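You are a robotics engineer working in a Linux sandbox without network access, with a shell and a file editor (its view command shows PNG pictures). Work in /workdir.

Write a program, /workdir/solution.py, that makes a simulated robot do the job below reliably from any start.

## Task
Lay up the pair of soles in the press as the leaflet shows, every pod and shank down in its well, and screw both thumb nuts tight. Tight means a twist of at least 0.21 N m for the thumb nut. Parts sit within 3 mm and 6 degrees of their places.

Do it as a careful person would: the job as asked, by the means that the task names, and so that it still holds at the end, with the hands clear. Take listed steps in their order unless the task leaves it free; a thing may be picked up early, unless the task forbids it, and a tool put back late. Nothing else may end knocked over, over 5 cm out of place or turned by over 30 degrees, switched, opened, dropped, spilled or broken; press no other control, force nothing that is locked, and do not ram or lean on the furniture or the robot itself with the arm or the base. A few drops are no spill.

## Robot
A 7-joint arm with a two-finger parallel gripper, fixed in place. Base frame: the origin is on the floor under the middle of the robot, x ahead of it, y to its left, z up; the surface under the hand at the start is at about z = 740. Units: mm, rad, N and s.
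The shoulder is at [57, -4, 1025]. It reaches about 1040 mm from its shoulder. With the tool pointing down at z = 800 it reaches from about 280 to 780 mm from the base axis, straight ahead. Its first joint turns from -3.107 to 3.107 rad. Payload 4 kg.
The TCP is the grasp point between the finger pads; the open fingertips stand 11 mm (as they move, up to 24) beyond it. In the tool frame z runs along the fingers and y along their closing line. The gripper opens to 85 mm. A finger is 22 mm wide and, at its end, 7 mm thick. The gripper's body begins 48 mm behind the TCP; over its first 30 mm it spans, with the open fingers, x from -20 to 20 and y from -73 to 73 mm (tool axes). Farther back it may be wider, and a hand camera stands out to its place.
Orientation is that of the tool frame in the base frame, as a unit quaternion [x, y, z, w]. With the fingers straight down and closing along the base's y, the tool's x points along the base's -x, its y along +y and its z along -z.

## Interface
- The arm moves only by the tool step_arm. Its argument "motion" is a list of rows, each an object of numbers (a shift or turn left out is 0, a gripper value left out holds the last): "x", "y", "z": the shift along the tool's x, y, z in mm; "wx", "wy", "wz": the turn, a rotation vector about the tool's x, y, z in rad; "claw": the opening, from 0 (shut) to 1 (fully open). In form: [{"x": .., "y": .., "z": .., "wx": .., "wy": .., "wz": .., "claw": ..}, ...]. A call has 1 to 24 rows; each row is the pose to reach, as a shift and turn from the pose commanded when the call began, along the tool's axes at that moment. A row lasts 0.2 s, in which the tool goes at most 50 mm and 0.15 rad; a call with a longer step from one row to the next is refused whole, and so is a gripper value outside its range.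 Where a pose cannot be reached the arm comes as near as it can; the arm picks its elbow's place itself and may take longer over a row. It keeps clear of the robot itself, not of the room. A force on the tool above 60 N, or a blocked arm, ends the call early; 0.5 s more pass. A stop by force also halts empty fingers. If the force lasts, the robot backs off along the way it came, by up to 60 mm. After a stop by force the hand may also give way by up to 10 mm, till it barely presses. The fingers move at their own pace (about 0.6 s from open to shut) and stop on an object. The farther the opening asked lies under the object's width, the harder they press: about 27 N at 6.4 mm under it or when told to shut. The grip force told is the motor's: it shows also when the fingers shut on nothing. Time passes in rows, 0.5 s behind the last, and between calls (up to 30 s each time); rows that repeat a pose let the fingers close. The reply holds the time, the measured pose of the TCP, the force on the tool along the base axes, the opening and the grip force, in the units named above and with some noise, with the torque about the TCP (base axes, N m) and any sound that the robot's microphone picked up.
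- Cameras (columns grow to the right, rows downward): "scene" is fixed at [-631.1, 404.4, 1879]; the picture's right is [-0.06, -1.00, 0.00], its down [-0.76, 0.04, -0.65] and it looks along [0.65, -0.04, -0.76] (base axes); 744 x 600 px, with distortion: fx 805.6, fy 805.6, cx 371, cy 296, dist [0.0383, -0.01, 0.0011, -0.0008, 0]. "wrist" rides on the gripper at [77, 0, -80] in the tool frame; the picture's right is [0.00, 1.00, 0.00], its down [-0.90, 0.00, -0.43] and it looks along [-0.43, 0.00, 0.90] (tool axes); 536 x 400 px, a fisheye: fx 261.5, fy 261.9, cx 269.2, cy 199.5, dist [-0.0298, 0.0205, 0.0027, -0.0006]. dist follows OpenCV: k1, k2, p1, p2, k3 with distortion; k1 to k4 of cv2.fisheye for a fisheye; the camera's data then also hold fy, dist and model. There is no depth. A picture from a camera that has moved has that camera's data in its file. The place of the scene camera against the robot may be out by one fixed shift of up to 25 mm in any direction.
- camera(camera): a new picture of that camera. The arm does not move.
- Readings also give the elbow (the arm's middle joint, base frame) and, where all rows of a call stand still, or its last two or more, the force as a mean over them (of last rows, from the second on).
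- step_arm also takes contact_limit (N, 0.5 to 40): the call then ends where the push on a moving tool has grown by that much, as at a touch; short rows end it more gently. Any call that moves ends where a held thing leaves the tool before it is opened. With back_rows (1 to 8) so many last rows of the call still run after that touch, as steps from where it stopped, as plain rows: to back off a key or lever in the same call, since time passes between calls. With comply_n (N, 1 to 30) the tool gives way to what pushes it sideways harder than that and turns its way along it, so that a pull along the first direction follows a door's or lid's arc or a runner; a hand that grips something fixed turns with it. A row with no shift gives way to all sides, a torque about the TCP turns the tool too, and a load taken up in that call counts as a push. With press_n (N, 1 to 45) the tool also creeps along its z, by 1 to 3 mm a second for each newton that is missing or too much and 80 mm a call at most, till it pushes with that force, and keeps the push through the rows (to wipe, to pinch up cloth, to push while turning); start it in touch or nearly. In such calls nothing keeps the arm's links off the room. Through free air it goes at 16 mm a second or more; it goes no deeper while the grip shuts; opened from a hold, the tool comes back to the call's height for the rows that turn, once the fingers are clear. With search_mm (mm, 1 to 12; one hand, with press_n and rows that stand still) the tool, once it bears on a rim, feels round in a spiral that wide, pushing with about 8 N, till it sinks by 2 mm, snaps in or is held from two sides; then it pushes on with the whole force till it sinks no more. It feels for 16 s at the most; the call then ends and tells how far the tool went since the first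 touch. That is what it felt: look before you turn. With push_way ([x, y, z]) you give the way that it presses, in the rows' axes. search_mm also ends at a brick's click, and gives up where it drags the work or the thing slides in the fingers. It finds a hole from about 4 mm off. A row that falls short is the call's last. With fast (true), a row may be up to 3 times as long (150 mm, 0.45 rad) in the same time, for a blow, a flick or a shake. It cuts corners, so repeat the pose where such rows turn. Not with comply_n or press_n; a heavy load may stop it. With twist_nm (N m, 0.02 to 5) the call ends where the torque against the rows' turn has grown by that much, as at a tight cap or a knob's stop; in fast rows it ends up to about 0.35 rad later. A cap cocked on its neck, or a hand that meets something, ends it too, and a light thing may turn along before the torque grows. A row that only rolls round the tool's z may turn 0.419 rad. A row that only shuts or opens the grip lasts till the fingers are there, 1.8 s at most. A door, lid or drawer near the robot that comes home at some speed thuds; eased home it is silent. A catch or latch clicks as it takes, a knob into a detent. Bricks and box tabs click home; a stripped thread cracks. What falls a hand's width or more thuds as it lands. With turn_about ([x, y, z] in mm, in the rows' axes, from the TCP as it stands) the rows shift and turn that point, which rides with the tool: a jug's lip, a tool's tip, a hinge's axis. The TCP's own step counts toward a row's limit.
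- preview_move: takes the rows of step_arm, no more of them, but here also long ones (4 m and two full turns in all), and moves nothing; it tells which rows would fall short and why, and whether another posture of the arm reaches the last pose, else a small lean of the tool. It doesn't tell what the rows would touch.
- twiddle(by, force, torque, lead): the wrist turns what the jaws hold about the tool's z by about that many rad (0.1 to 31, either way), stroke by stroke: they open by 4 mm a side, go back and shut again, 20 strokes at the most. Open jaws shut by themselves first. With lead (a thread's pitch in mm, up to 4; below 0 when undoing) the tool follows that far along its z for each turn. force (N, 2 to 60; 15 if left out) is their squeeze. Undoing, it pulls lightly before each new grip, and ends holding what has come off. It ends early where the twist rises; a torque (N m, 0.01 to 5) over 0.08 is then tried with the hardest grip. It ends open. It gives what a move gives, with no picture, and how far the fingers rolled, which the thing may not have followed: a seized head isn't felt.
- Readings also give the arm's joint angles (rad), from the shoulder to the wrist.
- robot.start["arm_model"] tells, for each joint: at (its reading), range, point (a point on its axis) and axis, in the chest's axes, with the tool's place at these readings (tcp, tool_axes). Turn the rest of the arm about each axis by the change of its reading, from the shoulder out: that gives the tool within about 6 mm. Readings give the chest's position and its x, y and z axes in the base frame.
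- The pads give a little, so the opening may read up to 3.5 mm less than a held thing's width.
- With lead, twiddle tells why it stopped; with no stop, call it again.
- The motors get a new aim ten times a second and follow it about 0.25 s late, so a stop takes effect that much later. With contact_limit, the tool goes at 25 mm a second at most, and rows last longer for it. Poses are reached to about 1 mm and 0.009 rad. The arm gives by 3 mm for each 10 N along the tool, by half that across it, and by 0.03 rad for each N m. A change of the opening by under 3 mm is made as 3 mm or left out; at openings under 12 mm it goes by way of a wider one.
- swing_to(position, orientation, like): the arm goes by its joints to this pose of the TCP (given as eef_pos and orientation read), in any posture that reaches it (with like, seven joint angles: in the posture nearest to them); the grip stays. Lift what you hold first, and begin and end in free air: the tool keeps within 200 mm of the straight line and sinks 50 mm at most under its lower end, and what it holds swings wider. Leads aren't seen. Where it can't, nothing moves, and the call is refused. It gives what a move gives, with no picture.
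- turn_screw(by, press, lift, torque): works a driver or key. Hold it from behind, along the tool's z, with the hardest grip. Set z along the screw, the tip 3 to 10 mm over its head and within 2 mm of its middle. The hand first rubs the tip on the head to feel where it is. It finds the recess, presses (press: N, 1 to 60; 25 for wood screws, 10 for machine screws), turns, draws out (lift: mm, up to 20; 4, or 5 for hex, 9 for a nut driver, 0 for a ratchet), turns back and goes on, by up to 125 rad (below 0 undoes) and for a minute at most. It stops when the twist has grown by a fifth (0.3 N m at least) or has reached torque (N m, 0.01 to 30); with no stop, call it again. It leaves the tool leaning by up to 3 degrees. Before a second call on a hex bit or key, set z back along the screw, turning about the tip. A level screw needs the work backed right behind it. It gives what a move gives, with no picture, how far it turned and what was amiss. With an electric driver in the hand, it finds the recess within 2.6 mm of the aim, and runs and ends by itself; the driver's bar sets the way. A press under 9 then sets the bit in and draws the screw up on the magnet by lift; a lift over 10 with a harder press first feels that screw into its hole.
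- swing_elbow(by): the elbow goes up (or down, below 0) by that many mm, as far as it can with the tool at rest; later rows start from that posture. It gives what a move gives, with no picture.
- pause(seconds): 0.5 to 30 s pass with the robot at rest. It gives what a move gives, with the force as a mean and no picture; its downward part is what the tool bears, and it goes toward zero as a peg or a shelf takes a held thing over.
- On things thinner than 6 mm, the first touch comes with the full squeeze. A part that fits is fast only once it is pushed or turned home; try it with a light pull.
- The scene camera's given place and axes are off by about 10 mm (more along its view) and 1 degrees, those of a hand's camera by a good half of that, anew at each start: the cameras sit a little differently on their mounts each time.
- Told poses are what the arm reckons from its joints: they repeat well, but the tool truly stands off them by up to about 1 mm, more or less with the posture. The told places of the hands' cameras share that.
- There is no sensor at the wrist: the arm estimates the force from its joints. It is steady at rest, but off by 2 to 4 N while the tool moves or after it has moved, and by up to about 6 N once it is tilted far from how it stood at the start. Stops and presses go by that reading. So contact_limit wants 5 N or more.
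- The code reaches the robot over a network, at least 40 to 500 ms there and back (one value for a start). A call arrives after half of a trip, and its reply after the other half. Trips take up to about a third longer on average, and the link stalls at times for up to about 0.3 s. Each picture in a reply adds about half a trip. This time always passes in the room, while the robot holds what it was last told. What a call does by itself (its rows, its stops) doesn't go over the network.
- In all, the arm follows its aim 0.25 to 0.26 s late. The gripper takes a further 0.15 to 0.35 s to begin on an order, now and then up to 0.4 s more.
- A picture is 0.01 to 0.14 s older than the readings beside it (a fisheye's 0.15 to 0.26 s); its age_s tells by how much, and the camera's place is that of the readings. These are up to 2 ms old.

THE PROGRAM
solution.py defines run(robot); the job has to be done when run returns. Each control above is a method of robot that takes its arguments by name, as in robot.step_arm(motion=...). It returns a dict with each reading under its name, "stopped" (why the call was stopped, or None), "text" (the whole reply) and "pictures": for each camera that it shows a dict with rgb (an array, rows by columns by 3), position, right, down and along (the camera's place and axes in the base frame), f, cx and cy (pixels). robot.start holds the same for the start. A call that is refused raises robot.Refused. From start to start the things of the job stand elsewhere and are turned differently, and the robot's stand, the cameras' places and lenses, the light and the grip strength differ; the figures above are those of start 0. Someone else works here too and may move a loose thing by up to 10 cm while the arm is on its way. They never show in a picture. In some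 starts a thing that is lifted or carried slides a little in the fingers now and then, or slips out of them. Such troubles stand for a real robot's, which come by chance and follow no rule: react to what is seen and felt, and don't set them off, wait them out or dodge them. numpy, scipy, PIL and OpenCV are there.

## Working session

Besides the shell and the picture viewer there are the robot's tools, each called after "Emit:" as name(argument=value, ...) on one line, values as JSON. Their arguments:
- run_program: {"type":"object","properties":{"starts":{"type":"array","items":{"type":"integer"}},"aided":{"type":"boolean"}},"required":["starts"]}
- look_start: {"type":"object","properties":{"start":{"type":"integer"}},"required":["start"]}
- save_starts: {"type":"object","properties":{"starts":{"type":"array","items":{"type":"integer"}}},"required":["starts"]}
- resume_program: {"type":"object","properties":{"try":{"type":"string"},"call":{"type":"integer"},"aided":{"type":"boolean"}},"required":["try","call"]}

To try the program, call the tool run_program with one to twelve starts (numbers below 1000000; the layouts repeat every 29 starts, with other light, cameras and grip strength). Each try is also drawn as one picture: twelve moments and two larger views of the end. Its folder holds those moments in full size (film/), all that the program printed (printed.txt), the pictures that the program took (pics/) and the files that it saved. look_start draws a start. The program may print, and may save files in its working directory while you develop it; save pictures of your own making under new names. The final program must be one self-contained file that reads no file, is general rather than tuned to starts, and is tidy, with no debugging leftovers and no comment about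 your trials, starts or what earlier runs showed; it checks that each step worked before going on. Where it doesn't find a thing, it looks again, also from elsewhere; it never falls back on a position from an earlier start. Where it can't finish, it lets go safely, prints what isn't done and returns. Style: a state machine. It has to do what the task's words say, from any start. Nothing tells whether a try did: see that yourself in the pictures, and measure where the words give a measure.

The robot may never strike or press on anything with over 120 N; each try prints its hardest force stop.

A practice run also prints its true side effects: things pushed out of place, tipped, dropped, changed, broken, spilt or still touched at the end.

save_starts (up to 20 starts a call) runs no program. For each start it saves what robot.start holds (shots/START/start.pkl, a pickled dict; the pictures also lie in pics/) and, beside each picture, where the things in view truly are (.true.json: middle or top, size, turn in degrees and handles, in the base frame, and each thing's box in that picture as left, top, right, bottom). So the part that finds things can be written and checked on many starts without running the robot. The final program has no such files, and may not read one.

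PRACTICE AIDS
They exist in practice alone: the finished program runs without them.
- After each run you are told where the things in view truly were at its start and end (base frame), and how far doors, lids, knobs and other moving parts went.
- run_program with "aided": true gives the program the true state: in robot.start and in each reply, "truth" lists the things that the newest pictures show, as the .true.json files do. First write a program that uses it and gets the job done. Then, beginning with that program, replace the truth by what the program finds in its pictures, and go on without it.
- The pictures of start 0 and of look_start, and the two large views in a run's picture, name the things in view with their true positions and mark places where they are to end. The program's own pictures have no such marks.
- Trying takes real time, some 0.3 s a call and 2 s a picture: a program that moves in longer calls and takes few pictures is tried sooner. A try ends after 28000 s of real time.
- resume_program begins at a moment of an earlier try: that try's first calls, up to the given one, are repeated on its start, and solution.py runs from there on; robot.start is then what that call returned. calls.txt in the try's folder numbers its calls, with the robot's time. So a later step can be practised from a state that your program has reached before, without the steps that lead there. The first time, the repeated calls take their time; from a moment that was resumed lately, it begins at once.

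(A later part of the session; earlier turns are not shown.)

```bash
cd /workdir; ls; wc -l src/*; cat src/e_plan.py
```

```text
build.py
dev
final_v1.py
old
pics
runs
shots
snaps.py
solution.py
src
src_v1
start0
tmp
  104 src/a_geom.py
  180 src/b_parts.py
  447 src/c_vision.py
  220 src/d_arm.py
  250 src/e_plan.py
  565 src/f_job.py
 1766 total
# ---------------------------------------------------------------- planning

SHUT_BY = 7.0
SOLE_GRIPS = [(-15, 6.4, 0, 52, 0), (-28, 5.3, 0.1, 54, 0.6), (-6, 6.8, 0, 56, 0.6), (-45, 3.5, 0.1, 59, 2),
              (54, -0.6, -0.28, 75, 2), (-69, 1.3, 0.05, 61, 2.5)]


@dataclass(eq=False)
class Grip:
    """The tool's pose in a part's frame, the width between the pads and the opening to come in with.

    A final grip suits putting the part into the press; the others only serve to bring it nearer.
    """
    T: np.ndarray
    width: float
    opening: float
    final: bool
    cost: float


def make_grips(x, y, z, headings, tilts, width, final=False, cost=0.0, aside=0.0):
    """Grips whose pads are centred on (x, y), or so far aside of it, with their lowest corner at height z."""
    tip = tip_reach(width)
    for heading in headings:
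        for tilt in tilts:
            R = down(heading, tilt)
            middle = R @ [aside - 11 * np.sign(tilt) * ramp(abs(tilt), 0.18, 0.8), 0, tip]
            T = pose(R, (x - middle[0], y - middle[1], z - R[2, 2] * tip + 11 * abs(R[2, 0])))
            for room, extra in ((14, 0.0), (7, 0.5)):
                yield Grip(T, width, min(width + room, STROKE), final, cost + extra + 0.5 * abs(tilt))


def edge_grips(kind, headings, width):
    """Grips for a small part that stands on its edge, with the fingertips just beyond its middle."""
    for heading, tilt, aside in product(headings, np.radians([-110, -90, -70, 70, 90, 110]), (0, -8, 8)):
        T = pose(down(heading, tilt), (0, 0, kind.middle)) @ flat(-aside, 0, 4 - tip_reach(width))
        for room, extra in ((14, 0.0), (7, 0.5)):
            yield Grip(T, width, width + room, False, 4 + extra + abs(aside) / 8)


@cache
def grips(kind, side):
    both, across = (0, np.pi), (np.pi / 2, -np.pi / 2)
    tilts = np.radians([-20, -10, 0, 10, 20, 30, 40, 50, 58])
    if kind.round:
        around, width = np.radians(np.arange(0, 360, 15)), 2 * kind.size
        found = [*make_grips(0, 0, 6.5 if kind is NUT else 4.0, around, [0], width, final=True),
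                 *make_grips(0, 0, 1.5, around, tilts, width),
                 *make_grips(0, 0, 5.0, around, tilts[2:], width, cost=1.0),
                 *(grip for aside in (-6, 6) for grip in make_grips(0, 0, 2.5, around, [0], width, cost=0.4, aside=aside)),
                 *edge_grips(kind, around, width)]
        for tilt in tilts[2:] if kind is NUT else []:
            found += [replace(grip, T=UPTURNED @ grip.T)
                      for grip in make_grips(0, 0, 1.5, around, [tilt], width, cost=6 + 12 * (tilts[-1] - tilt))]
    elif kind is SHANK:
        found = [*make_grips(0, 0, 4.0, both, [0], 18, final=True), *make_grips(0, 0, 1.5, across, tilts, 60),
                 *(grip for aside in (-9, -5, 5, 9)
                   for grip in make_grips(0, 0, 1.5, across, [0], 60, cost=0.4, aside=aside))]
        for x, z in product((0, -14, 14, -27, 27), (1.5, 5.0)):
            found += make_grips(x, 0, z, both, tilts, 18, cost=abs(x) / 30 + z / 5)
    elif kind is BAR:
        found = [*make_grips(24, 0, 2.0, [0], [0], 28, final=True), *make_grips(-24, 0, 2.0, [np.pi], [0], 28, final=True),
                 *(grip for x in range(-60, 61, 20) for grip in make_grips(x, 0, 1.5, both, tilts, 28, cost=abs(x) / 20))]
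    elif kind is BOARD:
        x, y, length, width = HANDLE
        found = [*make_grips(x + 6, side * y, 12, [0], [0], width, final=True),
                 *make_grips(x + 6, side * y, 10.5, both, tilts, width),
                 *make_grips(x, side * y, 10.5, across, tilts, length, cost=0.3)]
    else:
        z = 1.5 if kind is OUTSOLE else 4.0
        found = [*make_grips(-22, side * 5.8, z, [0], [0.18], 52, final=True)]
        for x, y, turn, width, cost in SOLE_GRIPS:
            found += make_grips(x, side * y, 1.5, side * turn + np.array(both), tilts, width, cost=cost)
        if kind is MIDSOLE:
            for turn in np.radians(np.arange(-60, 61, 20)):
                x, y = np.array(HEEL_WELL) - 26 * np.array([np.cos(turn), np.sin(turn)])
                headings = side * turn + np.array(across)
                found += make_grips(x, side * y, 8.5, headings, tilts, 13, cost=3.0)
    return found


def letting_go(kind, held):
    """The tool's pose over a spot at which it sets a part down; one held on edge or hub up is tipped to fall upright."""
    if held[2, 2] < -0.43:
        return inv(held)
    T = pose(down(heading_of(inv(held)), 0.77 if held[0, 2] > 0.3 else -0.77)) @ flat(*-apply(held, [0, 0, kind.middle]))
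    tips = apply(T, [(x, 0, tip_reach(0)) for x in (-11, 11)])
    return raised(T, 4 + max(kind.outline[0][:, 1].max(), -tips[:, 2].min()))


@cache
def hand_points(gap):
    """Points all over the gripper, its camera and the wrist, in the tool frame."""
    points = []
    for half, profile in hand_blocks(gap):
        rim = np.linspace(profile, np.roll(profile, 1, axis=0), 7).reshape(-1, 2)
        points += [(x, side * y, z) for x in np.linspace(-half, half, 6) for y, z in rim for side in (1, -1)]
    points += [(x, y, z) for x, y in circle(0, 0, 47, 30)[0] for z in range(-260, -79, 20)]
    points += [(x, y, z) for x in range(45, 106, 6) for y in range(-30, 31, 6) for z in (-64, -120)]
    return np.array(points)


def awkwardness(T):
    roll = abs(polar(T)[3])
    return 0.3 * roll + 1.5 * ramp(roll, 2.5, 3.0) + 3 * ramp(-wrist_bend(T)[1], -0.3, 0.2)


class Terrain:
    """Heights of all that stands on the table, grown sideways by a margin, on a millimetre grid."""
    CORNER, SIZE = np.array([-500, -900]), (1800, 1050)

    def __init__(self, press, leaflet, parts, margin):
        self.to_press = inv(press)
        self.heights = np.full(self.SIZE, TABLE, np.float32)
        self.paint(press, PLATE_OUTLINE, 0)
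        for k in range(10):
            self.paint(leaflet, rectangle(140 + 7.5 * k, 0, 300 - 15 * k, LEAFLET_WIDTH + 20, 2, 2, 0), 32 * (k + 1))
        for part in sorted(parts, key=lambda part: part.T[2, 3]):
            for curve, height in [(part.kind.outline, part.kind.height), *part.kind.relief]:
                self.paint(part.T, curve, height, part.side)
        for side in (LEFT, RIGHT):
            for pin in PINS:
                self.paint(press, circle(*pin, 3.8, 12), PIN_TOP, side)
            self.paint(press, circle(STUD_X, STUD_Y, 4.2, 12), STUD_TOP, side)
        self.heights = cv2.dilate(self.heights, cv2.getStructuringElement(cv2.MORPH_ELLIPSE, (2 * margin + 1,) * 2))

    def cells(self, points):
        return (apply(self.to_press, points)[:, :2] - self.CORNER).round().astype(np.int32)

    def paint(self, T, curve, height, side=LEFT):
        rim = apply(T, at_height(curve[0] * [1, side], height))
        cells = self.cells(rim)
        corner = cells.min(0)
        inside = cv2.fillPoly(np.zeros(np.ptp(cells, axis=0)[::-1] + 1, np.uint8), [cells - corner], 1)
        x, y = np.clip(np.argwhere(inside.T) + corner, 0, np.array(self.SIZE[::-1]) - 1).T
        plane = np.linalg.lstsq(np.c_[cells, np.ones(len(cells))], rim[:, 2], rcond=None)[0]
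        self.heights[y, x] = np.minimum(plane[0] * x + plane[1] * y + plane[2], rim[:, 2].max())

    def headroom(self, T, points):
        """How far the lowest of these points, placed at T, lies above what is under it."""
        placed = apply(T, points)
        x, y = np.clip(self.cells(placed), 0, np.array(self.SIZE[::-1]) - 1).T
        return (placed[:, 2] - self.heights[y, x]).min()


class Planner:
    """Chooses grips and places at which the arm reaches and the hand touches nothing."""

    def __init__(self, press, leaflet, parts):
        self.tight, self.roomy, self.wide = (Terrain(press, leaflet, parts, margin) for margin in (2, 5, 14))

    def cost(self, tool, opening, spare=0, rise=100):
        points = hand_points(round(opening))
        if not in_reach(tool, spare, rise) or self.tight.headroom(tool, points) < 0.2:
            return np.inf
        return awkwardness(tool) + (self.roomy.headroom(tool, points) < 0.2)

    def lies_free(self, part):
        """Whether the part lies on the table with nothing under it."""
        return not part.astray and self.tight.headroom(part.T, 0.97 * body_points(part.kind, part.side)) > -0.5

    def ranked(self, kind, side, T, final):
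        """The usable grips on a part at T, the best first."""
        costs = {grip: grip.cost + self.cost(T @ grip.T, grip.opening) + np.abs(polar(T @ grip.T)[4:]) @ (1.5, 4)
                 for grip in grips(kind, side) if grip.final == final}
        return sorted((grip for grip in costs if costs[grip] < np.inf), key=costs.get)

    def staging(self, part, grip, held, table, last=True):
        """A free place on the table to set a part down at; None if there is none.

        It is one where a final grip suits the part if this is to be the last halt, else one well nearer to the robot.
        """
        body = body_points(part.kind, part.side)
        finals = [final for final in grips(part.kind, part.side) if final.final]
        release = letting_go(part.kind, held)
        heading = heading_of(part.T @ inv(held)) - heading_of(release)
        spots = [(np.hypot(*(xy - part.T[:2, 3])) + 100 * abs(turn), *xy, heading + turn)
                 for xy in table.spots for turn in np.radians(np.arange(-180, 180, 15))]
        if not last:
            farthest = np.inf if part.astray else polar(part.T)[0] - 25
            spots = [(0.2 * cost + abs(radius - 500), x, y, yaw) for cost, x, y, yaw in spots
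                     if (radius := np.hypot(*([x, y] - BASE_AXIS))) < farthest]
        demands = (self.wide, 15, 0.6), (self.roomy, 5, 1.0), (self.roomy, 0, 1.7), (self.roomy, 0, np.inf)
        for terrain, spare, limit in demands:
            for _, x, y, yaw in sorted(spots):
                spot = flat(x, y, TABLE, yaw)
                tool = spot @ release
                if (terrain.headroom(spot, body) > -0.5 and in_reach(tool, rise=100)
                        and table.holds(apply(spot, body[:len(body) // 3:6]))
                        and (not last or any(self.cost(spot @ final.T, final.opening, spare) < limit for final in finals))
                        and self.cost(tool, grip.opening) < limit + 0.4):
                    return spot
        return None


class Table:
    """The part of the table's top that is known for sure: the hull of all that was seen lying on it."""

    def __init__(self, points):
        self.hull = cv2.convexHull(points[:, :2].astype(np.float32))
        grid = np.mgrid[-700:800:25, -700:800:25].reshape(2, -1).T
        self.spots = [xy for xy in grid if 330 < np.linalg.norm(xy - BASE_AXIS) < 760 and self.holds([xy])]

    def inset(self, point):
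        """How far inside the point lies."""
        return cv2.pointPolygonTest(self.hull, (float(point[0]), float(point[1])), True)

    def holds(self, points):
        return all(self.inset(point) >= 0 for point in points)


def bowed(start, end, press=None, x=None):
    """Polar stops 10 mm apart from start to end, on a way that bows out to this x of the press frame if one is given."""
    t = np.linspace(0, np.pi, 300)
    shares = (1 - np.sign(np.cos(t)) * np.abs(np.cos(t)) ** 0.6) / 2
    stops = start + np.outer(shares, end - start)
    if x is not None:
        a, b = (apply(inv(press), from_polar(*stop)[:3, 3]) for stop in (start, end))
        way = a + np.outer(shares, b - a)
        way[:, 0] += (x - way[:, 0]) * np.abs(np.sin(t)) ** 0.6
        ahead, left = (apply(press, way)[:, :2] - BASE_AXIS).T
        stops[:, 0], stops[:, 1] = np.hypot(ahead, left), np.arctan2(left, ahead)
    stops = resample(stops, np.linspace(0, 1, int(mileage(stops)[-1] / 10) + 2))
    return np.array([unbent(stop) for stop in stops])


def route(terrain, start, end, points, headroom, table=None):
    """Legs that lead up, across and down with these points of the hand just over the terrain.

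    Low ways well inside the table are preferred to short ones, so that what slips out of the fingers does not fall far.
    """
    best, least = None, np.inf
    for x in (None, -170, -140, -90, -40, 40, 90):
        stops = bowed(start, end, inv(terrain.to_press), x)
        miles, poses = mileage(stops), [from_polar(*stop) for stop in stops]
        needs = stops[:, 2] + headroom - [terrain.headroom(T, points) for T in poses]
        slopes = needs - 0.8 * np.maximum(np.abs(miles[:, None] - miles) - 20, 0)
        unhindered = (slopes.max(1) <= stops[:, 2]).all()
        stops[:, 2] = np.maximum(stops[:, 2], slopes.max(1))
        whole = np.vstack([start, stops, end])
        cost = np.diff(mileage(whole)) @ (1 + ((whole[1:, 2] - min(start[2], end[2])) / 30) ** 2)
        if table:
            cost += 8 * np.diff(miles) @ [1 - ramp(table.inset(T[:3, 3]), 0, 50) for T in poses[1:]]
        if cost < least and (x is None or all(in_reach(from_polar(*stop)) for stop in stops[2:-2:2])):
            best, least = [whole[:2], stops, whole[-2:]], cost
        if unhindered:
            break
    return best
```

```bash
cd /workdir; cat src/f_job.py
```

```text
# ---------------------------------------------------------------- the job

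PATIENCE = 9
SNUG, TIGHT, PROOF, ENOUGH = 0.06, 0.3, 0.255, 0.235
STATIONS = [[(-60, -340), (-240, -340), (-250, 0), (-240, 340), (-60, 340)],
            [(-170, 500), (-200, 170), (-200, -170), (-170, -500)],
            [(40, -480), (20, -220), (20, 220), (40, 480)]]


class Job:
    """The state machine: each state is a method that returns the next one, or raises a Setback."""

    def __init__(self, robot):
        self.robot = robot
        self.arm = Arm(robot)
        self.told_mount = inv(self.arm.T) @ camera_pose(robot.start['pictures']['wrist'])
        self.mount = self.told_mount
        self.white = np.ones(3)
        self.press = self.leaflet = self.table = None
        self.todo = leaflet_steps()
        self.loose, self.placed, self.setbacks = [], [], []
        self.part = self.grip = self.held = self.stretch = self.turn = None
        self.attempts, self.views = 0, []
        self.nut_holds = {}
        self.twists = [(RIGHT, SNUG), (LEFT, TIGHT), (RIGHT, TIGHT), (LEFT, PROOF), (RIGHT, PROOF), (LEFT, PROOF)]

    def work(self):
        state = self.find_press
        state = getattr(self, 'resume_at', None) or state  #DEV
        while state:
            snapshot(self, state)  #DEV
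            try:
                state = state()
            except (Setback, self.robot.Refused) as setback:
                log('!! setback in', state.__name__, str(setback)[:150])  #DEV
                print(f'Setback with the {self.todo[0] if self.todo else "thumb nuts"}: {setback}.')
                self.setbacks.append(str(setback))
                state = self.recover if len(self.setbacks) < PATIENCE else self.give_up

    # seeing

    def look(self, balance=False):
        picture = self.robot.camera(camera='wrist')['pictures']['wrist']
        if balance:
            self.white = table_colour(picture)
        LOOKS.append((self.arm.gap, camera_pose(picture) @ inv(self.told_mount)))  #DEV
        return View(picture, camera_pose(picture) @ inv(self.told_mount), self.mount, self.arm.gap, self.white)

    def off_limits(self, T):
        """Whether no part can lie on the table there: under the press or the leaflet, or far out of reach."""
        x, y, _ = apply(inv(self.leaflet), T[:3, 3])
        under_press = (np.abs(apply(inv(self.press), T[:3, 3])[:2]) < (122, 133)).all()
        return under_press or (x > -15 and abs(y) < LEAFLET_WIDTH / 2 + 10 + 0.3 * x) or polar(T)[0] > 1050

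    def wanted(self):
        return [(step.kind, step.side if step.kind.sided else LEFT) for step in self.todo]

    def missing(self):
        wanted, seen = self.wanted(), [(part.kind, part.side) for part in self.loose if not part.missed]
        return [entry for entry in wanted if seen.count(entry) < wanted.count(entry)]

    def note(self, view, span=480):
        """Brings the list of loose parts up to date with a view."""
        wanted = self.wanted()
        for kind, side in dict.fromkeys(wanted):
            known = [part for part in self.loose if (part.kind, part.side) == (kind, side)]
            fits = [found for found in spot(view, kind, side, span) if not self.off_limits(found.T)]
            for part in known:
                distance = np.linalg.norm(part.T[:3, 3] - view.T[:3, 3])
                same = next((found for found in fits if apart(found.T, part.T) < 0.5 * kind.size + 4), None)
                if same:
                    fits.remove(same)
                if same and (part.missed or not part.astray):
                    if part.missed or distance < part.range + 60 or apart(same.T, part.T) > 6:
                        part.T, part.range = kind.nearest(same.T, part.T), distance
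                    part.missed = False
                elif distance < 330 and not part.astray and view.shows(apply(part.T, 1.2 * body_points(kind, side))).all():
                    part.missed = not confirm(view, part)
                    if part.missed:  #DEV
                        log('   missed', kind.name, self.show(part.T))  #DEV
            for found in fits:
                lost = [part for part in known if part.missed] if len(known) >= wanted.count((kind, side)) else []
                part = min(lost, key=lambda part: apart(part.T, found.T)) if lost else Part(kind, side, found.T)
                part.T, part.range, part.missed = found.T, np.linalg.norm(found.T[:3, 3] - view.T[:3, 3]), False
                if not lost:
                    known.append(part)
                    self.loose.append(part)
                if self.table:  #DEV
                    log('   new', kind.name, self.show(found.T), found.match, len(lost))  #DEV
            surplus = len(known) - wanted.count((kind, side))
            for part in [part for part in known if part.missed and part is not self.part][:max(surplus, 0)]:
                self.loose.remove(part)

    def show(self, T):  #DEV
        T = inv(self.press) @ T  #DEV
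        return np.r_[T[:3, 3], np.degrees(Rotation.from_matrix(T[:3, :3]).as_euler('xyz'))].round(1)  #DEV

    def gauge_hold(self, view):
        """Measures how the part lies in the fingers, where it may have slid."""
        kind = self.part.kind
        shape, guess = kind.shape(self.part.side), view.tool @ self.held
        found = fit([view], shape, guess, (3, 1, 0.4, 0.005, 0.03, 0.02 * (not kind.round)), stretch=self.stretch)
        if found.match < 0.8:
            slack = (8, 1, 0.4, 0.005, 0.03, 0) if kind.round else (8, 3, 2, 0.03, 0.1, 0.1)
            wider = fit([view], shape, guess, slack, (24, 16, 10, 7, 4, 2.5, 2), self.stretch)
            found = wider if wider.match > found.match + 0.1 else found
        change = step_of(inv(guess) @ found.T)  #DEV
        log('   in hand', change[:3], np.degrees(change[3:]), found.seen, found.match)  #DEV
        if found.match > 0.5:
            self.held = inv(view.tool) @ found.T

    # places

    def midsole(self, side):
        return next(part for part in self.placed if part.kind is MIDSOLE and part.side == side)

    def place(self, step=None):
        """Where the part of a step is to end; of the current one if none is named."""
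        step = step or self.todo[0]
        if step.kind in INSERTS:
            return self.midsole(step.side).T @ inv(flat(0, step.side * SOLE_Y, OUTSOLE.height)) @ step.place
        return self.press @ step.place

    def entry(self):
        """How far above its place the part first meets what guides it."""
        step = self.todo[0]
        return WELL_DEPTH if step.kind in INSERTS else (PIN_TOP if step.kind.sided else STUD_TOP) - step.place[2, 3]

    def tool_over(self, height):
        """The tool's pose that holds the part so high above its place."""
        return raised(self.place() @ self.turn, height) @ inv(self.held)

    def standing(self):
        """How high above its place the held part is."""
        return (self.arm.T @ self.held)[2, 3] - self.place()[2, 3]

    # moving

    def planner(self, without=None):
        return Planner(self.press, self.leaflet, [part for part in self.loose + self.placed if part is not without])

    def way(self, T, gap):
        """Poses that lead to T clear of all that is known to stand on the table."""
        start, end = self.arm.ends(T)
        if self.leaflet is None:
            return sweep([bowed(start, end)], 38)
        points = np.vstack([hand_points(round(opening)) for opening in (self.arm.gap, gap or self.arm.gap)])
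        headroom, step, table = 14.0, 38, None
        if self.held is not None:
            points = np.vstack([points, apply(self.held, body_points(self.part.kind, self.part.side))])
            headroom, step, table = 8 + 0.055 * self.part.kind.size, 30, self.table
        terrain = Terrain(self.press, self.leaflet, self.loose + self.placed, 14)
        return sweep(route(terrain, start, end, points, headroom, table), step)

    def fly(self, T, gap=None):
        self.arm.follow(self.way(T, gap), gap)
        if self.arm.twisted() and wrist_bend(T)[1] > 0.6 and self.held is None:
            self.arm.unwind()
            self.arm.follow(self.way(T, gap))

    def overhead(self, x, y, z=1040, tilt=0.35):
        """A pose to look down from, over (x, y) in the press frame; it shifts a little after each setback."""
        count = len(self.setbacks)
        x, y = np.add((x, y), 30 * min(count, 1) * rotz(2.4 * count)[:2, 0])
        radius, *rest = polar(self.press @ pose(down(0, tilt), (x, y, z - PLATE)))
        return from_polar(np.clip(radius, 330, 650), *rest)

    def let_go(self):
        self.arm.grip(self.arm.gap + 8)
        self.held = None

    def choose(self, parts):
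        """A part and a grip on it: one that suits the press if there is one, else one to bring it nearer with."""
        planner = self.planner()
        parts = sorted(parts, key=lambda part: (not part.astray, apart(part.T, self.place())))
        for last, part in product((True, False), parts):
            for grip in [] if part.astray else planner.ranked(part.kind, part.side, part.T, final=True):
                return part, grip
            others = self.planner(without=part)
            for grip in (others if part.astray else planner).ranked(part.kind, part.side, part.T, final=False)[:6]:
                if others.staging(part, grip, inv(grip.T), self.table, last) is not None:
                    log('   stage with', polar(part.T @ grip.T)[3:], grip.width, last)  #DEV
                    return part, grip
        raise Setback('the hand cannot get at it')

    # states: getting to know the bench

    def find_press(self):
        for azimuth in np.radians([22, 50, -5, 80, -35]) + 0.07 * len(self.setbacks):
            self.fly(from_polar(500, azimuth, 1050, 0, 0.35))
            view = self.look(balance=True)
            for _, guess in search(view, PRINT, view.below(PLATE)):
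                found = fit([view], PRINT, guess, (20, 20, 15, 0.03, 0.03, 0.1))
                if found.match > 0.78 and found.seen > 0.7:
                    self.press = flat(*found.T[:2, 3], PLATE, yaw_of(found.T))
                    return self.gauge
        raise Setback('the press is not to be seen')

    def gauge(self):
        views, offsets = [], [np.zeros(6)]
        for x, y, z, heading, tilt in ((0, 40, 140, np.pi / 2, 0.1), (-25, 60, 115, 0, 0.2), (-70, 0, 170, 0, 0.3),
                                       (-25, -60, 115, 0, 0.2), (0, -40, 140, -np.pi / 2, 0.1)):
            self.fly(self.press @ pose(down(heading, tilt), (x, y, z)))
            views.append(self.look())
            offsets.append(step_of(inv(self.arm.T) @ views[-1].tool))
        mount, press, match = calibrate(views, self.mount, self.press)
        if match < 0.6:
            raise Setback('the views of the press do not agree')
        self.press = press
        self.mount, self.told_mount = (nudge(np.mean(offsets, axis=0)) @ T for T in (mount, self.told_mount))
        log('press', self.press[:3, 3], np.degrees(yaw_of(self.press)), 'miss', match, 'told', self.told_mount[:3, 3])  #DEV
        return self.find_leaflet

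    def find_leaflet(self):
        for y in (0, -120, 120):
            self.fly(self.overhead(-40, y))
            view = self.look()
            for _, guess in search(view, LEAFLET_FOOT, view.below(TABLE), count=40):
                local = inv(self.press) @ guess
                if 128 < local[0, 3] < 280 and abs(local[1, 3]) < 300 and abs(yaw_of(local)) < 0.45:
                    self.leaflet = guess
                    log('leaflet', self.show(guess))  #DEV
                    np.savez('calib.npz', mount=self.mount, told=self.told_mount, press=self.press, white=self.white, leaflet=guess)  #DEV
                    self.note(view)
                    return self.survey
        raise Setback('the leaflet is not to be seen')

    def survey(self):
        for stations in STATIONS:
            for x, y in stations:
                self.fly(self.overhead(x, y), STROKE)
                self.note(self.look())
                if self.table and not self.missing():
                    return self.seek
            if not self.missing():
                break
        if not self.table:
            self.table = Table(np.vstack([apply(self.press, at_height(PLATE_OUTLINE[0], 0)),
                                          *(apply(part.T, body_points(part.kind, part.side)) for part in self.loose)]))
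        log('missing', [(kind.name, side) for kind, side in self.missing()], len(self.loose))  #DEV
        return self.seek

    # states: fetching a part

    def seek(self):
        if not self.todo:
            return self.tighten
        for _ in range(3):
            parts = [part for part in self.loose if (part.kind, part.side) == self.wanted()[0]]
            self.part = min(parts, key=lambda part: (part.missed, not part.astray), default=None)
            if all(part.missed for part in parts):
                raise Setback('the part is not to be seen')
            part, grip = self.part, self.grip = self.choose([part for part in parts if not part.missed])
            log('==', str(self.todo[0]), self.show(part.T), 'r', polar(part.T)[0])  #DEV
            before = part.T
            self.fly(part.T @ grip.T @ flat(0, 0, -100), grip.opening)
            if part.astray:
                return self.pick
            self.note(self.look(), 300)
            if (not part.missed and apart(before, part.T) < 15 and abs(yaw_of(inv(before) @ part.T)) < 0.2
                    and self.planner().cost(part.T @ grip.T, grip.opening) < np.inf):
                return self.pick
        raise Setback('the part does not stay where it was seen')

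    def pick(self):
        part, grip = self.part, self.grip
        tool = part.T @ grip.T
        upward = np.array([0, 0, 1.0]) - tool[2, 1] * tool[:3, 1]
        self.arm.line(flat(*28 * upward) @ tool)
        view = self.look()
        if part.kind is NUT and len(self.views) < 6 and hub_beyond(view, part.T):
            part.T = part.T @ flat(0, 0, (2 * NUT.middle - NUT.height) * part.astray) @ UPTURNED
            log('   hub up', self.show(part.T))  #DEV
            self.views.append(view)
            return self.seek
        if part.astray:
            self.views.append(view)
            part.T = refit(self.views, part.kind, part.side, part.T).T
            if len(self.views) < 6 and np.linalg.norm(step_of(inv(tool) @ part.T @ grip.T) / ([6] * 3 + [0.1] * 3)) > 1:
                return self.seek
        found = confirm(view, part)
        log('   confirm', self.show(part.T), found and (self.show(found.T).tolist(), round(found.match, 2).item()))  #DEV
        if not found:
            raise Setback('the part is not under the hand')
        part.T = found.T
        tool = part.T @ grip.T
        if self.arm.feel(tool, 8, step=9) and self.arm.T[2, 3] - tool[2, 3] > 2.5:
            raise Setback('the fingers came down on something')
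        self.arm.grip(grip.width - SHUT_BY)
        view = self.look()
        guess = part.T @ flat(0, 0, 0, yaw_of(inv(part.T) @ tool) * part.kind.round)
        slack = (5, 5, 0, 0, 0, 0.1 * (not part.kind.round), 0.02, 0.05)
        found = fit([view], part.kind.shape(part.side), guess, slack, (12, 7, 4, 2.5, 2))
        log('   shut', self.arm.gap, self.arm.squeeze, 'moved', step_of(inv(guess) @ found.T)[[0, 1, 5]] * [1, 1, 57.3], found.seen, found.match, found.stretch * 100, 'J', self.arm.joints[[5, 6]])  #DEV
        least = max(0.87 - 0.1 * len(self.setbacks), 0.4) if part.kind in (BAR, SHANK) else 0.4
        if not self.gripping() or (grip.final and not part.kind.round and found.match < least):
            raise Setback('the fingers did not shut on the part as planned')
        self.held, self.stretch = inv(view.tool) @ found.T, found.stretch
        if found.match < (0.7 if part.kind.round else 0.4):
            self.held, self.stretch = inv(view.tool) @ guess, np.zeros(2)
            self.held[1, 3] = inv(grip.T)[1, 3]
        self.loose.remove(part)
        return self.carry if grip.final else self.set_down

    def gripping(self):
        return abs(self.arm.gap - self.grip.width) < 4

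    def set_down(self):
        part = self.part
        planner = self.planner()
        spots = (planner.staging(part, self.grip, self.held, self.table, last) for last in (True, False))
        spot = next((spot for spot in spots if spot is not None), part.T)
        log('   set down at', self.show(spot))  #DEV
        self.fly(raised(spot, 25) @ letting_go(part.kind, self.held))
        self.gauge_hold(self.look())
        self.arm.feel(raised(spot, -1.5) @ letting_go(part.kind, self.held))
        self.let_go()
        part.T, part.range = spot, np.inf
        self.loose.append(part)
        self.arm.rise(35)
        return self.seek

    # states: putting it into the press

    def carry(self):
        kind, planner = self.part.kind, self.planner()
        turns = kind.turns()
        seated = raised(self.place(), WELL_DEPTH - 2 if kind in INSERTS else 1)
        costs = [planner.cost(seated @ turn @ inv(self.held), self.grip.width + 7, rise=30) for turn in turns]
        self.turn, self.attempts = turns[int(np.argmin(costs))], 0
        log('   goal cost', min(costs), np.degrees(yaw_of(self.turn)))  #DEV
        if min(costs) == np.inf:
            raise Setback('the part lies badly in the fingers')
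        self.fly(self.tool_over(self.entry() + 14))
        return self.align

    def align(self):
        part = self.part
        view = self.look()
        self.gauge_hold(view)
        if lean_of(self.grip.T @ self.held) > 0.12:
            raise Setback('the part has tipped in the fingers')
        if part.kind in INSERTS:
            view.hide(apply(view.tool @ self.held, [(x, y, z) for x, y in part.kind.outline[0] for z in (0, 10)]))
            base = self.midsole(self.todo[0].side)
            found = fit([view], MIDSOLE.shape(base.side), base.T, (2, 2, 0, 0, 0, 0.02), (4, 2.5, 2))
            log('   midsole', self.show(base.T)[[0, 1, 5]], self.show(found.T)[[0, 1, 5]], found.seen, found.match)  #DEV
            if found.match > 0.5:
                base.T = found.T
        self.arm.line(self.tool_over(self.entry() + 4))
        return self.seat

    def seat(self):
        kind = self.part.kind
        enough = WELL_DEPTH - 1.2 if kind in INSERTS else THREAD + 3 if kind is NUT else 2.5
        self.attempts += 1
        self.arm.feel(self.tool_over(THREAD - 2 if kind is NUT else -2))
        log('   seat', self.standing(), step_of(inv(self.place() @ self.turn) @ self.arm.T @ self.held) * [1, 1, 1, 57.3, 57.3, 57.3], self.arm.force)  #DEV
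        if self.standing() > enough and (kind in (BAR, NUT) or self.attempts > 1):
            self.arm.feel_round(3)
            log('   felt round', step_of(inv(self.place() @ self.turn) @ self.arm.T @ self.held) * [1, 1, 1, 57.3, 57.3, 57.3])  #DEV
        if not self.gripping():
            raise Setback('the part left the fingers')
        if self.standing() > enough:
            self.arm.rise(self.entry() + 14 - self.standing())
            if self.attempts > 2:
                raise Setback('the part does not go in')
            return self.align
        if kind is NUT:
            self.nut_holds[self.todo[0].side] = raised(self.arm.T, -self.standing())
            self.part.T, self.held = raised(self.place(), THREAD), None
            self.loose.append(self.part)
            return self.run_down
        self.release()
        return self.tamp if kind in INSERTS else self.check

    def release(self):
        """Lets go in the press; until it is checked, the part counts as a loose one that lies there."""
        self.let_go()
        self.part.T = self.place() @ self.turn
        self.loose.append(self.part)

    def tamp(self):
        """Presses a pod or shank down with the shut fingers, and feels whether it is flush."""
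        flush = raised(self.place(), WELL_DEPTH + tip_reach(0))
        flush[:3, :3] = down(yaw_of(self.arm.aim))
        self.arm.rise(14)
        self.arm.line(raised(flush, 12), 0)
        self.arm.feel(raised(flush, -3), step=3)
        if self.arm.T[2, 3] > flush[2, 3] + 1.8:
            self.arm.feel_round(2)
        log('   tamp', self.arm.T[2, 3] - flush[2, 3])  #DEV
        if self.arm.T[2, 3] > flush[2, 3] + 1.8:
            raise Setback('the part stands proud of its well')
        return self.check

    def check(self):
        """Looks whether the part lies in its place."""
        part, place = self.part, self.place() @ self.turn
        self.arm.rise(35 if part.kind is NUT else 60, 45 if part.kind.size < 60 else None)
        view = self.look()
        if part.kind in INSERTS:
            there = fills_well(view, part.kind, place)
        else:
            slack = (1, 1, 4, 0, 0, 0) if part.kind is NUT else (3, 3, 0, 0, 0, 0.03)
            found = fit([view], part.kind.shape(part.side), place, slack)
            log('   lies', step_of(inv(place) @ found.T)[[0, 1, 2, 5]] * [1, 1, 1, 57.3], found.seen, found.match)  #DEV
            least, leeway = (0.4, 4.5) if part.kind is NUT else (0.55, 3.0)
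            there = found.match > least and np.linalg.norm((found.T - place)[:3, 3]) < leeway
            place = found.T if part.kind.sided else place
        if not there:
            raise Setback('the part does not show in its place')
        part.T = place
        return self.tick_off

    def tick_off(self):
        self.loose.remove(self.part)
        self.placed.append(self.part)
        self.todo.pop(0)
        self.setbacks.clear()
        self.part, self.views = None, []
        if len(self.placed) >= STOP:  #DEV
            return None  #DEV
        return self.seek

    # states: the nuts

    def run_down(self):
        """Screws a nut on until it is just short of the bar, which would otherwise be levered up."""
        nut, hold = self.part, self.nut_holds[self.todo[0].side]
        for turn in range(8):
            height = nut.T[2, 3] - self.place()[2, 3]
            if height < 1.1:
                return self.check
            if turn:
                self.arm.line(pose(self.arm.aim[:3, :3], raised(hold, height)[:3, 3]))
            turned, _ = self.arm.twiddle(min((height - 0.7) / LEAD, 12), SNUG)
            nut.T = raised(nut.T, -turned * LEAD)
        raise Setback('the nut does not run on its thread')

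    def reach_nut(self, hold):
        self.fly(raised(hold, 35), 44)
        self.look()  #DEV
        if self.arm.feel(hold, 8, step=9) and self.arm.T[2, 3] > hold[2, 3] + 3:
            raise Setback('the fingers came down on a nut')

    def tighten(self):
        """Tightens the nuts by turns, until neither gives any more."""
        side, torque = self.twists[0]
        self.reach_nut(self.nut_holds[side])
        turned, twist = self.arm.twiddle(8, torque)
        self.arm.rise(35)
        if twist < min(torque, ENOUGH):
            self.twists[0] = side, min(torque, PROOF)
            raise Setback('a nut does not come tight')
        self.twists.pop(0)
        settled = torque == PROOF and turned < 0.5 and len(self.twists) < 3
        return self.tighten if self.twists and not settled else self.finish

    # states: when something went wrong, and the end

    def recover(self):
        """Gets the hand empty and clear, then goes on by looking."""
        part = self.part
        if self.held is not None and not self.gripping():
            lost, self.held = self.arm.T @ self.held, None
            log('   lost at', self.show(lost), self.arm.gap)  #DEV
            part.T = flat(*lost[:2, 3], TABLE, yaw_of(lost))
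            self.loose.append(part)
        if self.held is None:
            self.withdraw()
        if self.arm.twisted() or self.setbacks[-2:] == [FELL_SHORT] * 2:
            self.arm.unwind()
        if self.held is not None:
            return self.set_down
        if self.leaflet is None:
            return self.find_press
        if part is None:
            return self.survey if self.todo else self.tighten
        part.missed = True
        return self.hunt

    def withdraw(self):
        if self.arm.gap > 3:
            self.let_go()
        self.arm.rise(max(TABLE + 190 - self.arm.T[2, 3], 5))

    def viewpoint(self, T, roll):
        """A free pose from which the camera sees T, rolled about the tool's axis."""
        distance, azimuth = polar(T)[:2]
        planner = self.planner()
        for radius in np.clip(distance - np.arange(0, 200, 30), 290, 630):
            tool = from_polar(radius, azimuth, TABLE + 210, 0, np.arctan2(distance - radius, 300)) @ flat(0, 0, 0, roll)
            if planner.wide.headroom(tool, hand_points(STROKE)) > 20:
                break
        return tool

    def hunt(self):
        """Looks for a part from three sides round where it was last, be it on the table or on other things."""
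        part, self.views, repeats = self.part, [], max(len(self.setbacks) - 1, 0)
        aside = flat(*40 * min(repeats, 2) * rotz(2.4 * repeats)[:2, 0], 0)
        for roll in np.array([0, 1.3, -1.3]) + 0.3 * np.sin(2.4 * repeats):
            self.fly(self.viewpoint(aside @ part.T, roll), STROKE)
            self.views.append(self.look())
            self.note(self.views[-1])
            if not repeats and not part.missed and self.planner(without=part).lies_free(part):
                return self.seek
        others = [other.T for other in self.loose + self.placed if other.kind is part.kind and other is not part]
        strays = spot_astray(self.views, part.kind, part.side, part.T, 130 + 40 * min(repeats, 2), others)
        log('   astray at' if strays else '   not found', *[(self.show(f.T).tolist(), round(f.match, 2).item()) for f in strays[:2]])  #DEV
        part.T, part.missed = strays[0].T if strays else part.T, not strays
        for step in self.todo:
            if step.kind is part.kind and self.went_in(part, self.place(step)):
                self.todo.remove(step)
                self.todo.insert(0, step)
                part.missed, self.turn = False, np.eye(4)
                return self.remount if part.kind is NUT else self.revisit
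        return self.seek if strays else self.survey

    def went_in(self, part, place):
        """Whether a part that was hunted for sits in this well or on this stud."""
        if part.kind is NUT:
            return not part.missed and apart(part.T, place) < 9 and part.T[2, 3] > place[2, 3] - 5
        if part.kind in INSERTS and part.missed:
            return all(fills_well(view, part.kind, place) for view in self.views)
        return part.kind in INSERTS and np.linalg.norm((part.T - place)[:3, 3]) < 8.5

    def remount(self):
        """Takes up screwing a nut that turned out to sit on its stud."""
        height = np.clip(self.part.T[2, 3] - self.place()[2, 3], 0, THREAD)
        self.part.T, planner = raised(self.place(), height), self.planner()
        holds = [self.place() @ grip.T for grip in grips(NUT, LEFT) if grip.final]
        hold = self.nut_holds[self.todo[0].side] = min(holds, key=lambda tool: planner.cost(tool, 44, rise=30))
        self.reach_nut(raised(hold, height))
        return self.run_down

    def revisit(self):
        """Goes over a well whose part turned out to lie in it."""
        self.part.T = self.place()
        planner, point = self.planner(), raised(self.place(), WELL_DEPTH + tip_reach(0) + 3)[:3, 3]
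        tool = min((pose(down(heading), point) for heading in np.radians(range(0, 360, 15))),
                   key=lambda tool: planner.cost(tool, 0, rise=30))
        self.fly(raised(tool, 10), 0)
        return self.tamp

    def finish(self):
        self.fly(self.overhead(-60, 0))
        self.look()  #DEV
        print('Done: the soles are laid up and both nuts are tight.')

    def give_up(self):
        with suppress(Setback, self.robot.Refused):
            if self.held is not None and self.gripping():
                self.set_down()
        with suppress(Setback, self.robot.Refused):
            if self.held is not None and self.gripping():
                self.arm.feel(raised(self.arm.aim, TABLE - (self.arm.T @ self.held)[2, 3]))
        with suppress(Setback, self.robot.Refused):
            self.withdraw()
        undone = [str(step) for step in self.todo] + ['tightening the nuts']
        print(f'Stopped, as {self.setbacks[-1]}. Not done: {", ".join(undone)}.')


def run(robot):
    Job(robot).work()
```

```bash
cd /workdir; cat src/a_geom.py src/d_arm.py
```

```text
"""Lays up a pair of soles in a pin press and screws the press down.

Lengths are in mm, angles in rad; poses are 4 x 4 matrices in the base frame unless said otherwise.
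A part's frame lies in the middle of its underside, with x along it (on a sole toward the toe).
The press frame lies in the middle of the plate's top, with x toward the toes and y to the left.
"""
import re
from contextlib import suppress
from dataclasses import dataclass, field, replace
from functools import cache
from itertools import product

import cv2
import numpy as np
from scipy.interpolate import CubicSpline
from scipy.ndimage import gaussian_filter1d, maximum_filter
from scipy.spatial.transform import Rotation


# ---------------------------------------------------------------- geometry

FLIP = np.diag([1.0, -1.0, -1.0])


def rotv(v):
    return Rotation.from_rotvec(np.asarray(v, float)).as_matrix()


def rotz(angle):
    c, s = np.cos(angle), np.sin(angle)
    return np.array([[c, -s, 0], [s, c, 0], [0, 0, 1.0]])


def logr(R):
    return Rotation.from_matrix(R).as_rotvec()


def wrap(angle):
    return (angle + np.pi) % (2 * np.pi) - np.pi


def ramp(x, low, high):
    return np.clip((x - low) / (high - low), 0, 1)


def pose(R=None, p=(0, 0, 0)):
    T = np.eye(4)
    if R is not None:
        T[:3, :3] = R
    T[:3, 3] = p
    return T


def flat(x, y, z, yaw=0.0):
    return pose(rotz(yaw), (x, y, z))


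def nudge(step):
    return pose(rotv(step[3:6]), step[:3])


def step_of(T):
    return np.r_[T[:3, 3], logr(T[:3, :3])]


def inv(T):
    return pose(T[:3, :3].T, -T[:3, :3].T @ T[:3, 3])


def apply(T, points):
    return np.asarray(points, float) @ T[:3, :3].T + T[:3, 3]


def at_height(points, z):
    return np.c_[points, np.full(len(points), z)]


def raised(T, by):
    return flat(0, 0, by) @ T


def yaw_of(T):
    return np.arctan2(T[1, 0], T[0, 0])


def heading_of(tool):
    """The heading of a tool pose, told by its closing line, which stays about level."""
    return np.arctan2(tool[0, 1], -tool[1, 1])


def lean_of(T):
    return np.arccos(np.clip(T[2, 2], -1, 1))


def apart(A, B):
    """Distance between two poses as seen from above."""
    return np.linalg.norm(A[:2, 3] - B[:2, 3])


def down(heading, tilt=0.0, lean=0.0):
    """Tool axes with the fingers down, the camera toward the heading and the tips tilted that way."""
    return Rotation.from_euler('ZYX', (heading, -tilt, lean)).as_matrix() @ FLIP


# ---------------------------------------------------------------- the arm

BASE_AXIS = np.array([60.0, 0.0])
SHOULDER = np.array([60.0, 0.0, 1025.0])
UPPER_ARM, FOREARM, WRIST_TO_TCP = 421.0, 314.5, 309.5
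FULL_BEND = -0.33
STROKE = 85.0
TOUCHED = 'as was asked'
FELL_SHORT = 'the arm fell short'
POSE_NOISE = np.diag([0.45] * 3 + [0.003] * 3) ** 2


class Setback(Exception):
    """A move did not work out; the text tells what was seen or felt."""


def polar(T):
    """A tool pose as radius and azimuth round the base axis, height, roll against the azimuth, tilt and lean."""
    x, y = T[:2, 3] - BASE_AXIS
    azimuth = np.arctan2(y, x)
    heading, pitch, lean = Rotation.from_matrix(T[:3, :3] @ FLIP).as_euler('ZYX')
    return np.array([np.hypot(x, y), azimuth, T[2, 3], wrap(heading - azimuth), -pitch, lean])


def from_polar(radius, azimuth, z, roll, tilt, lean=0.0):
    x, y = BASE_AXIS + radius * np.array([np.cos(azimuth), np.sin(azimuth)])
    return pose(down(azimuth + roll, tilt, lean), (x, y, z))


def wrist_bend(T):
    """The tool's axis as the forearm has it when the elbow is up: its shares along the forearm and downward from it."""
    line = apply(T, [0, 0, -WRIST_TO_TCP]) - SHOULDER
    level, length = np.hypot(*line[:2]), np.linalg.norm(line)
    corner = np.arccos(np.clip((FOREARM ** 2 + length ** 2 - UPPER_ARM ** 2) / (2 * FOREARM * length), -1, 1))
    return rotz(corner - np.arctan2(line[2], level))[:2, :2] @ [T[:2, 2] @ line[:2] / level, T[2, 2]] * [1, -1]


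def in_reach(T, spare=0, rise=0):
    """Whether the arm gets to this pose, and so much higher or farther back, with so much to spare."""
    wrists = apply(T, [[0, 0, -WRIST_TO_TCP]] * 2 + [[0, 0, -WRIST_TO_TCP - rise]]) + np.outer([0, 1, 0], [0, 0, rise])
    lengths = np.linalg.norm(wrists - SHOULDER, axis=1)
    return 255 + spare < lengths.min() and lengths.max() < 718 - spare and wrist_bend(raised(T, rise))[0] > FULL_BEND


def unbent(stop):
    """A polar stop with only as much of its tilt and lean as the wrist allows."""
    stops = (stop * [1, 1, 1, 1, share, share] for share in np.linspace(1, 0, 21))
    return next((stop for stop in stops if wrist_bend(from_polar(*stop))[0] > FULL_BEND), stop)


def eased(count):
    """Shares of a way that start and end gently and never step by more than 1 / count."""
    n = int(np.ceil(count)) + 3
    speeds = np.minimum(np.minimum(np.arange(1, n + 1), np.arange(n, 0, -1)), 2.5)
    return np.cumsum(speeds) / speeds.sum()


def mileage(stops):
    """How far along their path these polar stops lie; a turn counts as 300 mm a radian."""
    radius, azimuth, z, roll, tilt, lean = np.diff(stops, axis=0).T
    shift = np.linalg.norm([radius, azimuth * stops[1:, 0], z], axis=0)
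    turn = 300 * np.linalg.norm([azimuth + roll, tilt, lean], axis=0)
    return np.r_[0, np.cumsum(np.maximum(shift, turn) + 1e-9)]


def resample(stops, shares):
    miles = mileage(stops)
    return np.column_stack([np.interp(shares * miles[-1], miles, column) for column in stops.T])


def sweep(legs, step):
    """Poses along legs of polar stops, slowing down between the legs."""
    stops = [resample(leg, eased(mileage(leg)[-1] / step)) for leg in legs if mileage(leg)[-1] > 0.5]
    return [from_polar(*stop) for stop in np.vstack([*stops, legs[-1][-1]])]


class Arm:
    """Drives the robot by poses in the base frame and keeps its latest readings.

    Rows count from the commanded pose, which is not told: a Kalman filter estimates it as the aim.
    """

    def __init__(self, robot):
        self.robot, self.model = robot, robot.start['arm_model']
        self.settle(robot.start)

    def read(self, reply):
        self.T = pose(Rotation.from_quat(reply['orientation']).as_matrix(), reply['eef_pos'])
        self.gap = reply['finger_gap']
        self.joints = np.array(reply['joint angles'])
        self.force = np.array(reply['contact_force'])  #DEV
        self.stopped = reply.get('stopped')
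        self.text = reply['text']  #DEV
        self.squeeze = reply['gripper_force']  #DEV
        if self.stopped and 'as was asked' not in self.stopped:  #DEV
            log('   stopped:', self.stopped[:250], 'force', self.force, 'z %.1f' % self.T[2, 3])  #DEV

    def settle(self, reply):
        """Takes the measured pose as the aim, after a call that left the commanded one unknown."""
        self.read(reply)
        self.aim, self.doubt = self.T.copy(), 2 * POSE_NOISE

    def move_aim(self, T):
        back = inv(T) @ self.aim
        R = back[:3, :3]
        carry = np.block([[R, np.cross(back[:3, 3], R, axis=0)], [np.zeros((3, 3)), R]])
        self.aim, self.doubt = T.copy(), carry @ self.doubt @ carry.T + 0.01 * POSE_NOISE

    def send(self, poses, gap=None, **options):
        """One call of step_arm; True if the tool got to the last pose."""
        rows = [dict(zip(('x', 'y', 'z', 'wx', 'wy', 'wz'), step_of(inv(self.aim) @ T).tolist())) for T in poses]
        if gap is not None:
            rows[0]['claw'] = float(np.clip(gap / STROKE, 0, 1))
        reply = self.robot.step_arm(motion=rows, **options)
        self.read(reply)
        miss = step_of(inv(poses[-1]) @ self.T)
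        if self.stopped and TOUCHED in self.stopped:
            way = poses[-1][:3, 3] - self.aim[:3, 3]
            share = (self.T[:3, 3] - self.aim[:3, 3]) @ way / (way @ way)
            self.move_aim(self.aim @ nudge(share * step_of(inv(self.aim) @ poses[-1])))
            self.doubt += 0.3 * POSE_NOISE
            return False
        if self.stopped or np.linalg.norm(miss[:3]) > 7 or np.linalg.norm(miss[3:]) > 0.04:
            log('   off by', miss, self.text[-300:] if not self.stopped else '')  #DEV
            self.settle(reply)
            return False
        self.move_aim(poses[-1])
        self.miss = miss  #DEV
        return True

    def refine_aim(self):
        """Draws the aim toward the measured pose; for use in free air."""
        gain = self.doubt @ np.linalg.inv(self.doubt + POSE_NOISE)
        self.aim = self.aim @ nudge(gain @ step_of(inv(self.aim) @ self.T))
        self.doubt = self.doubt - gain @ self.doubt

    def follow(self, poses, gap=None):
        """Runs through the poses in free air."""
        for first in range(0, len(poses), 24):
            rows = poses[first:first + 24]
            there = self.send(rows, None if first else gap)
            if not there and (self.stopped or apart(self.T, rows[-1]) > 20 or not self.send(self.straight(rows[-1], 35))):
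                raise Setback(self.stopped or FELL_SHORT)
        self.refine_aim()

    def straight(self, T, step):
        shift, turn = T[:3, 3] - self.aim[:3, 3], logr(self.aim[:3, :3].T @ T[:3, :3])
        shares = eased(max(np.linalg.norm(shift) / step, np.linalg.norm(turn) / 0.12))
        return [pose(self.aim[:3, :3] @ rotv(turn * share), self.aim[:3, 3] + shift * share) for share in shares]

    def line(self, T, gap=None):
        self.follow(self.straight(T, 35) + [T], gap)

    def rise(self, by, gap=None):
        """Goes straight up by so much, or as far as the arm reaches."""
        poses = [raised(self.aim, height) for height in np.linspace(by, min(by, 20), 10)]
        self.line(next((T for T in poses if in_reach(T, -4)), poses[-1]), gap)

    def feel(self, T, limit=7.0, step=4.0):
        """Moves slowly toward T and stops at a touch; True if there was one."""
        step = max(step, np.linalg.norm(T[:3, 3] - self.aim[:3, 3]) / 20)
        there = self.send(self.straight(T, step), contact_limit=limit)
        if self.stopped and TOUCHED not in self.stopped:
            raise Setback(self.stopped)
        return not there

    def feel_round(self, radius):
        """Presses down lightly in a spiral until what is held sinks in."""
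        way = (self.aim[:3, :3].T @ [0, 0, -1.0]).tolist()
        self.settle(self.robot.step_arm(motion=[{}, {}], press_n=8, search_mm=radius, push_way=way))
        self.doubt *= 100

    def twiddle(self, by, torque):
        """Screws on what lies between the jaws; returns the angle turned and the twist that stopped it, if any."""
        reply = self.robot.twiddle(by=by, lead=PITCH, torque=torque)
        self.settle(reply)
        log('   twiddle', by, torque, reply['fingers rolled'], reply['strokes'], reply.get('heard'), self.gap)  #DEV
        slipped = re.search(r'slip, at about (\d+\.\d+) N m', self.stopped or '')
        if self.stopped and not slipped and 'twist' not in self.stopped:
            raise Setback(self.stopped)
        return reply['fingers rolled'], float(slipped[1]) if slipped else torque * bool(self.stopped)

    def ends(self, T):
        """The aim and T in polar form, with rolls between which the wrist's range lets it turn."""
        start, end = polar(self.aim), polar(T)
        start[3] = self.joints[6] + wrap(start[3] - self.joints[6])
        if abs(end[3] - start[3]) > np.pi and abs(end[3]) > np.pi - 0.1:
            end[3] -= 2 * np.pi * np.sign(end[3])
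        return start, end

    def twisted(self):
        """Whether the shoulder, the elbow or the wrist has gone round to where the joints soon come to their ends."""
        return self.joints[1] < -0.5 or abs(self.joints[2]) > 1.8 or abs(self.joints[4]) > 1.6 or self.joints[5] < 0

    def tool_at(self, joints):
        model, T = self.model, flat(0, 0, SHOULDER[2])
        for point, axis, turn in zip(np.array(model['point']), np.array(model['axis']), joints - model['at']):
            T = T @ pose(rotv(axis * turn), point) @ flat(*-point)
        return T @ pose(np.transpose(model['tool_axes']), model['tcp'])

    def unwind(self):
        """Goes high over the table and swings into the usual posture, a little at a time."""
        azimuth = polar(self.T)[1]
        high = from_polar(470, azimuth, 1150, 0, 0)[:3, 3]
        for stop in (raised(self.aim, high[2] - self.aim[2, 3]), pose(self.aim[:3, :3], high)):
            self.send(self.straight(stop, 35))
        log('   unwind from', polar(self.T), self.joints)  #DEV
        for joints in np.linspace(self.joints, [azimuth, 0.2, 0, 1.4, 0, 1.2, 0], 7)[1:]:
            T = self.tool_at(joints)
            if T[2, 3] < 1050:
                raise Setback(FELL_SHORT)
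            orientation = Rotation.from_matrix(T[:3, :3]).as_quat().tolist()
            with suppress(self.robot.Refused):
                self.settle(self.robot.swing_to(position=T[:3, 3].tolist(), orientation=orientation, like=joints.tolist()))
            log('   unwound', polar(self.T), self.joints)  #DEV

    def grip(self, gap):
        self.send([self.aim], gap)
```

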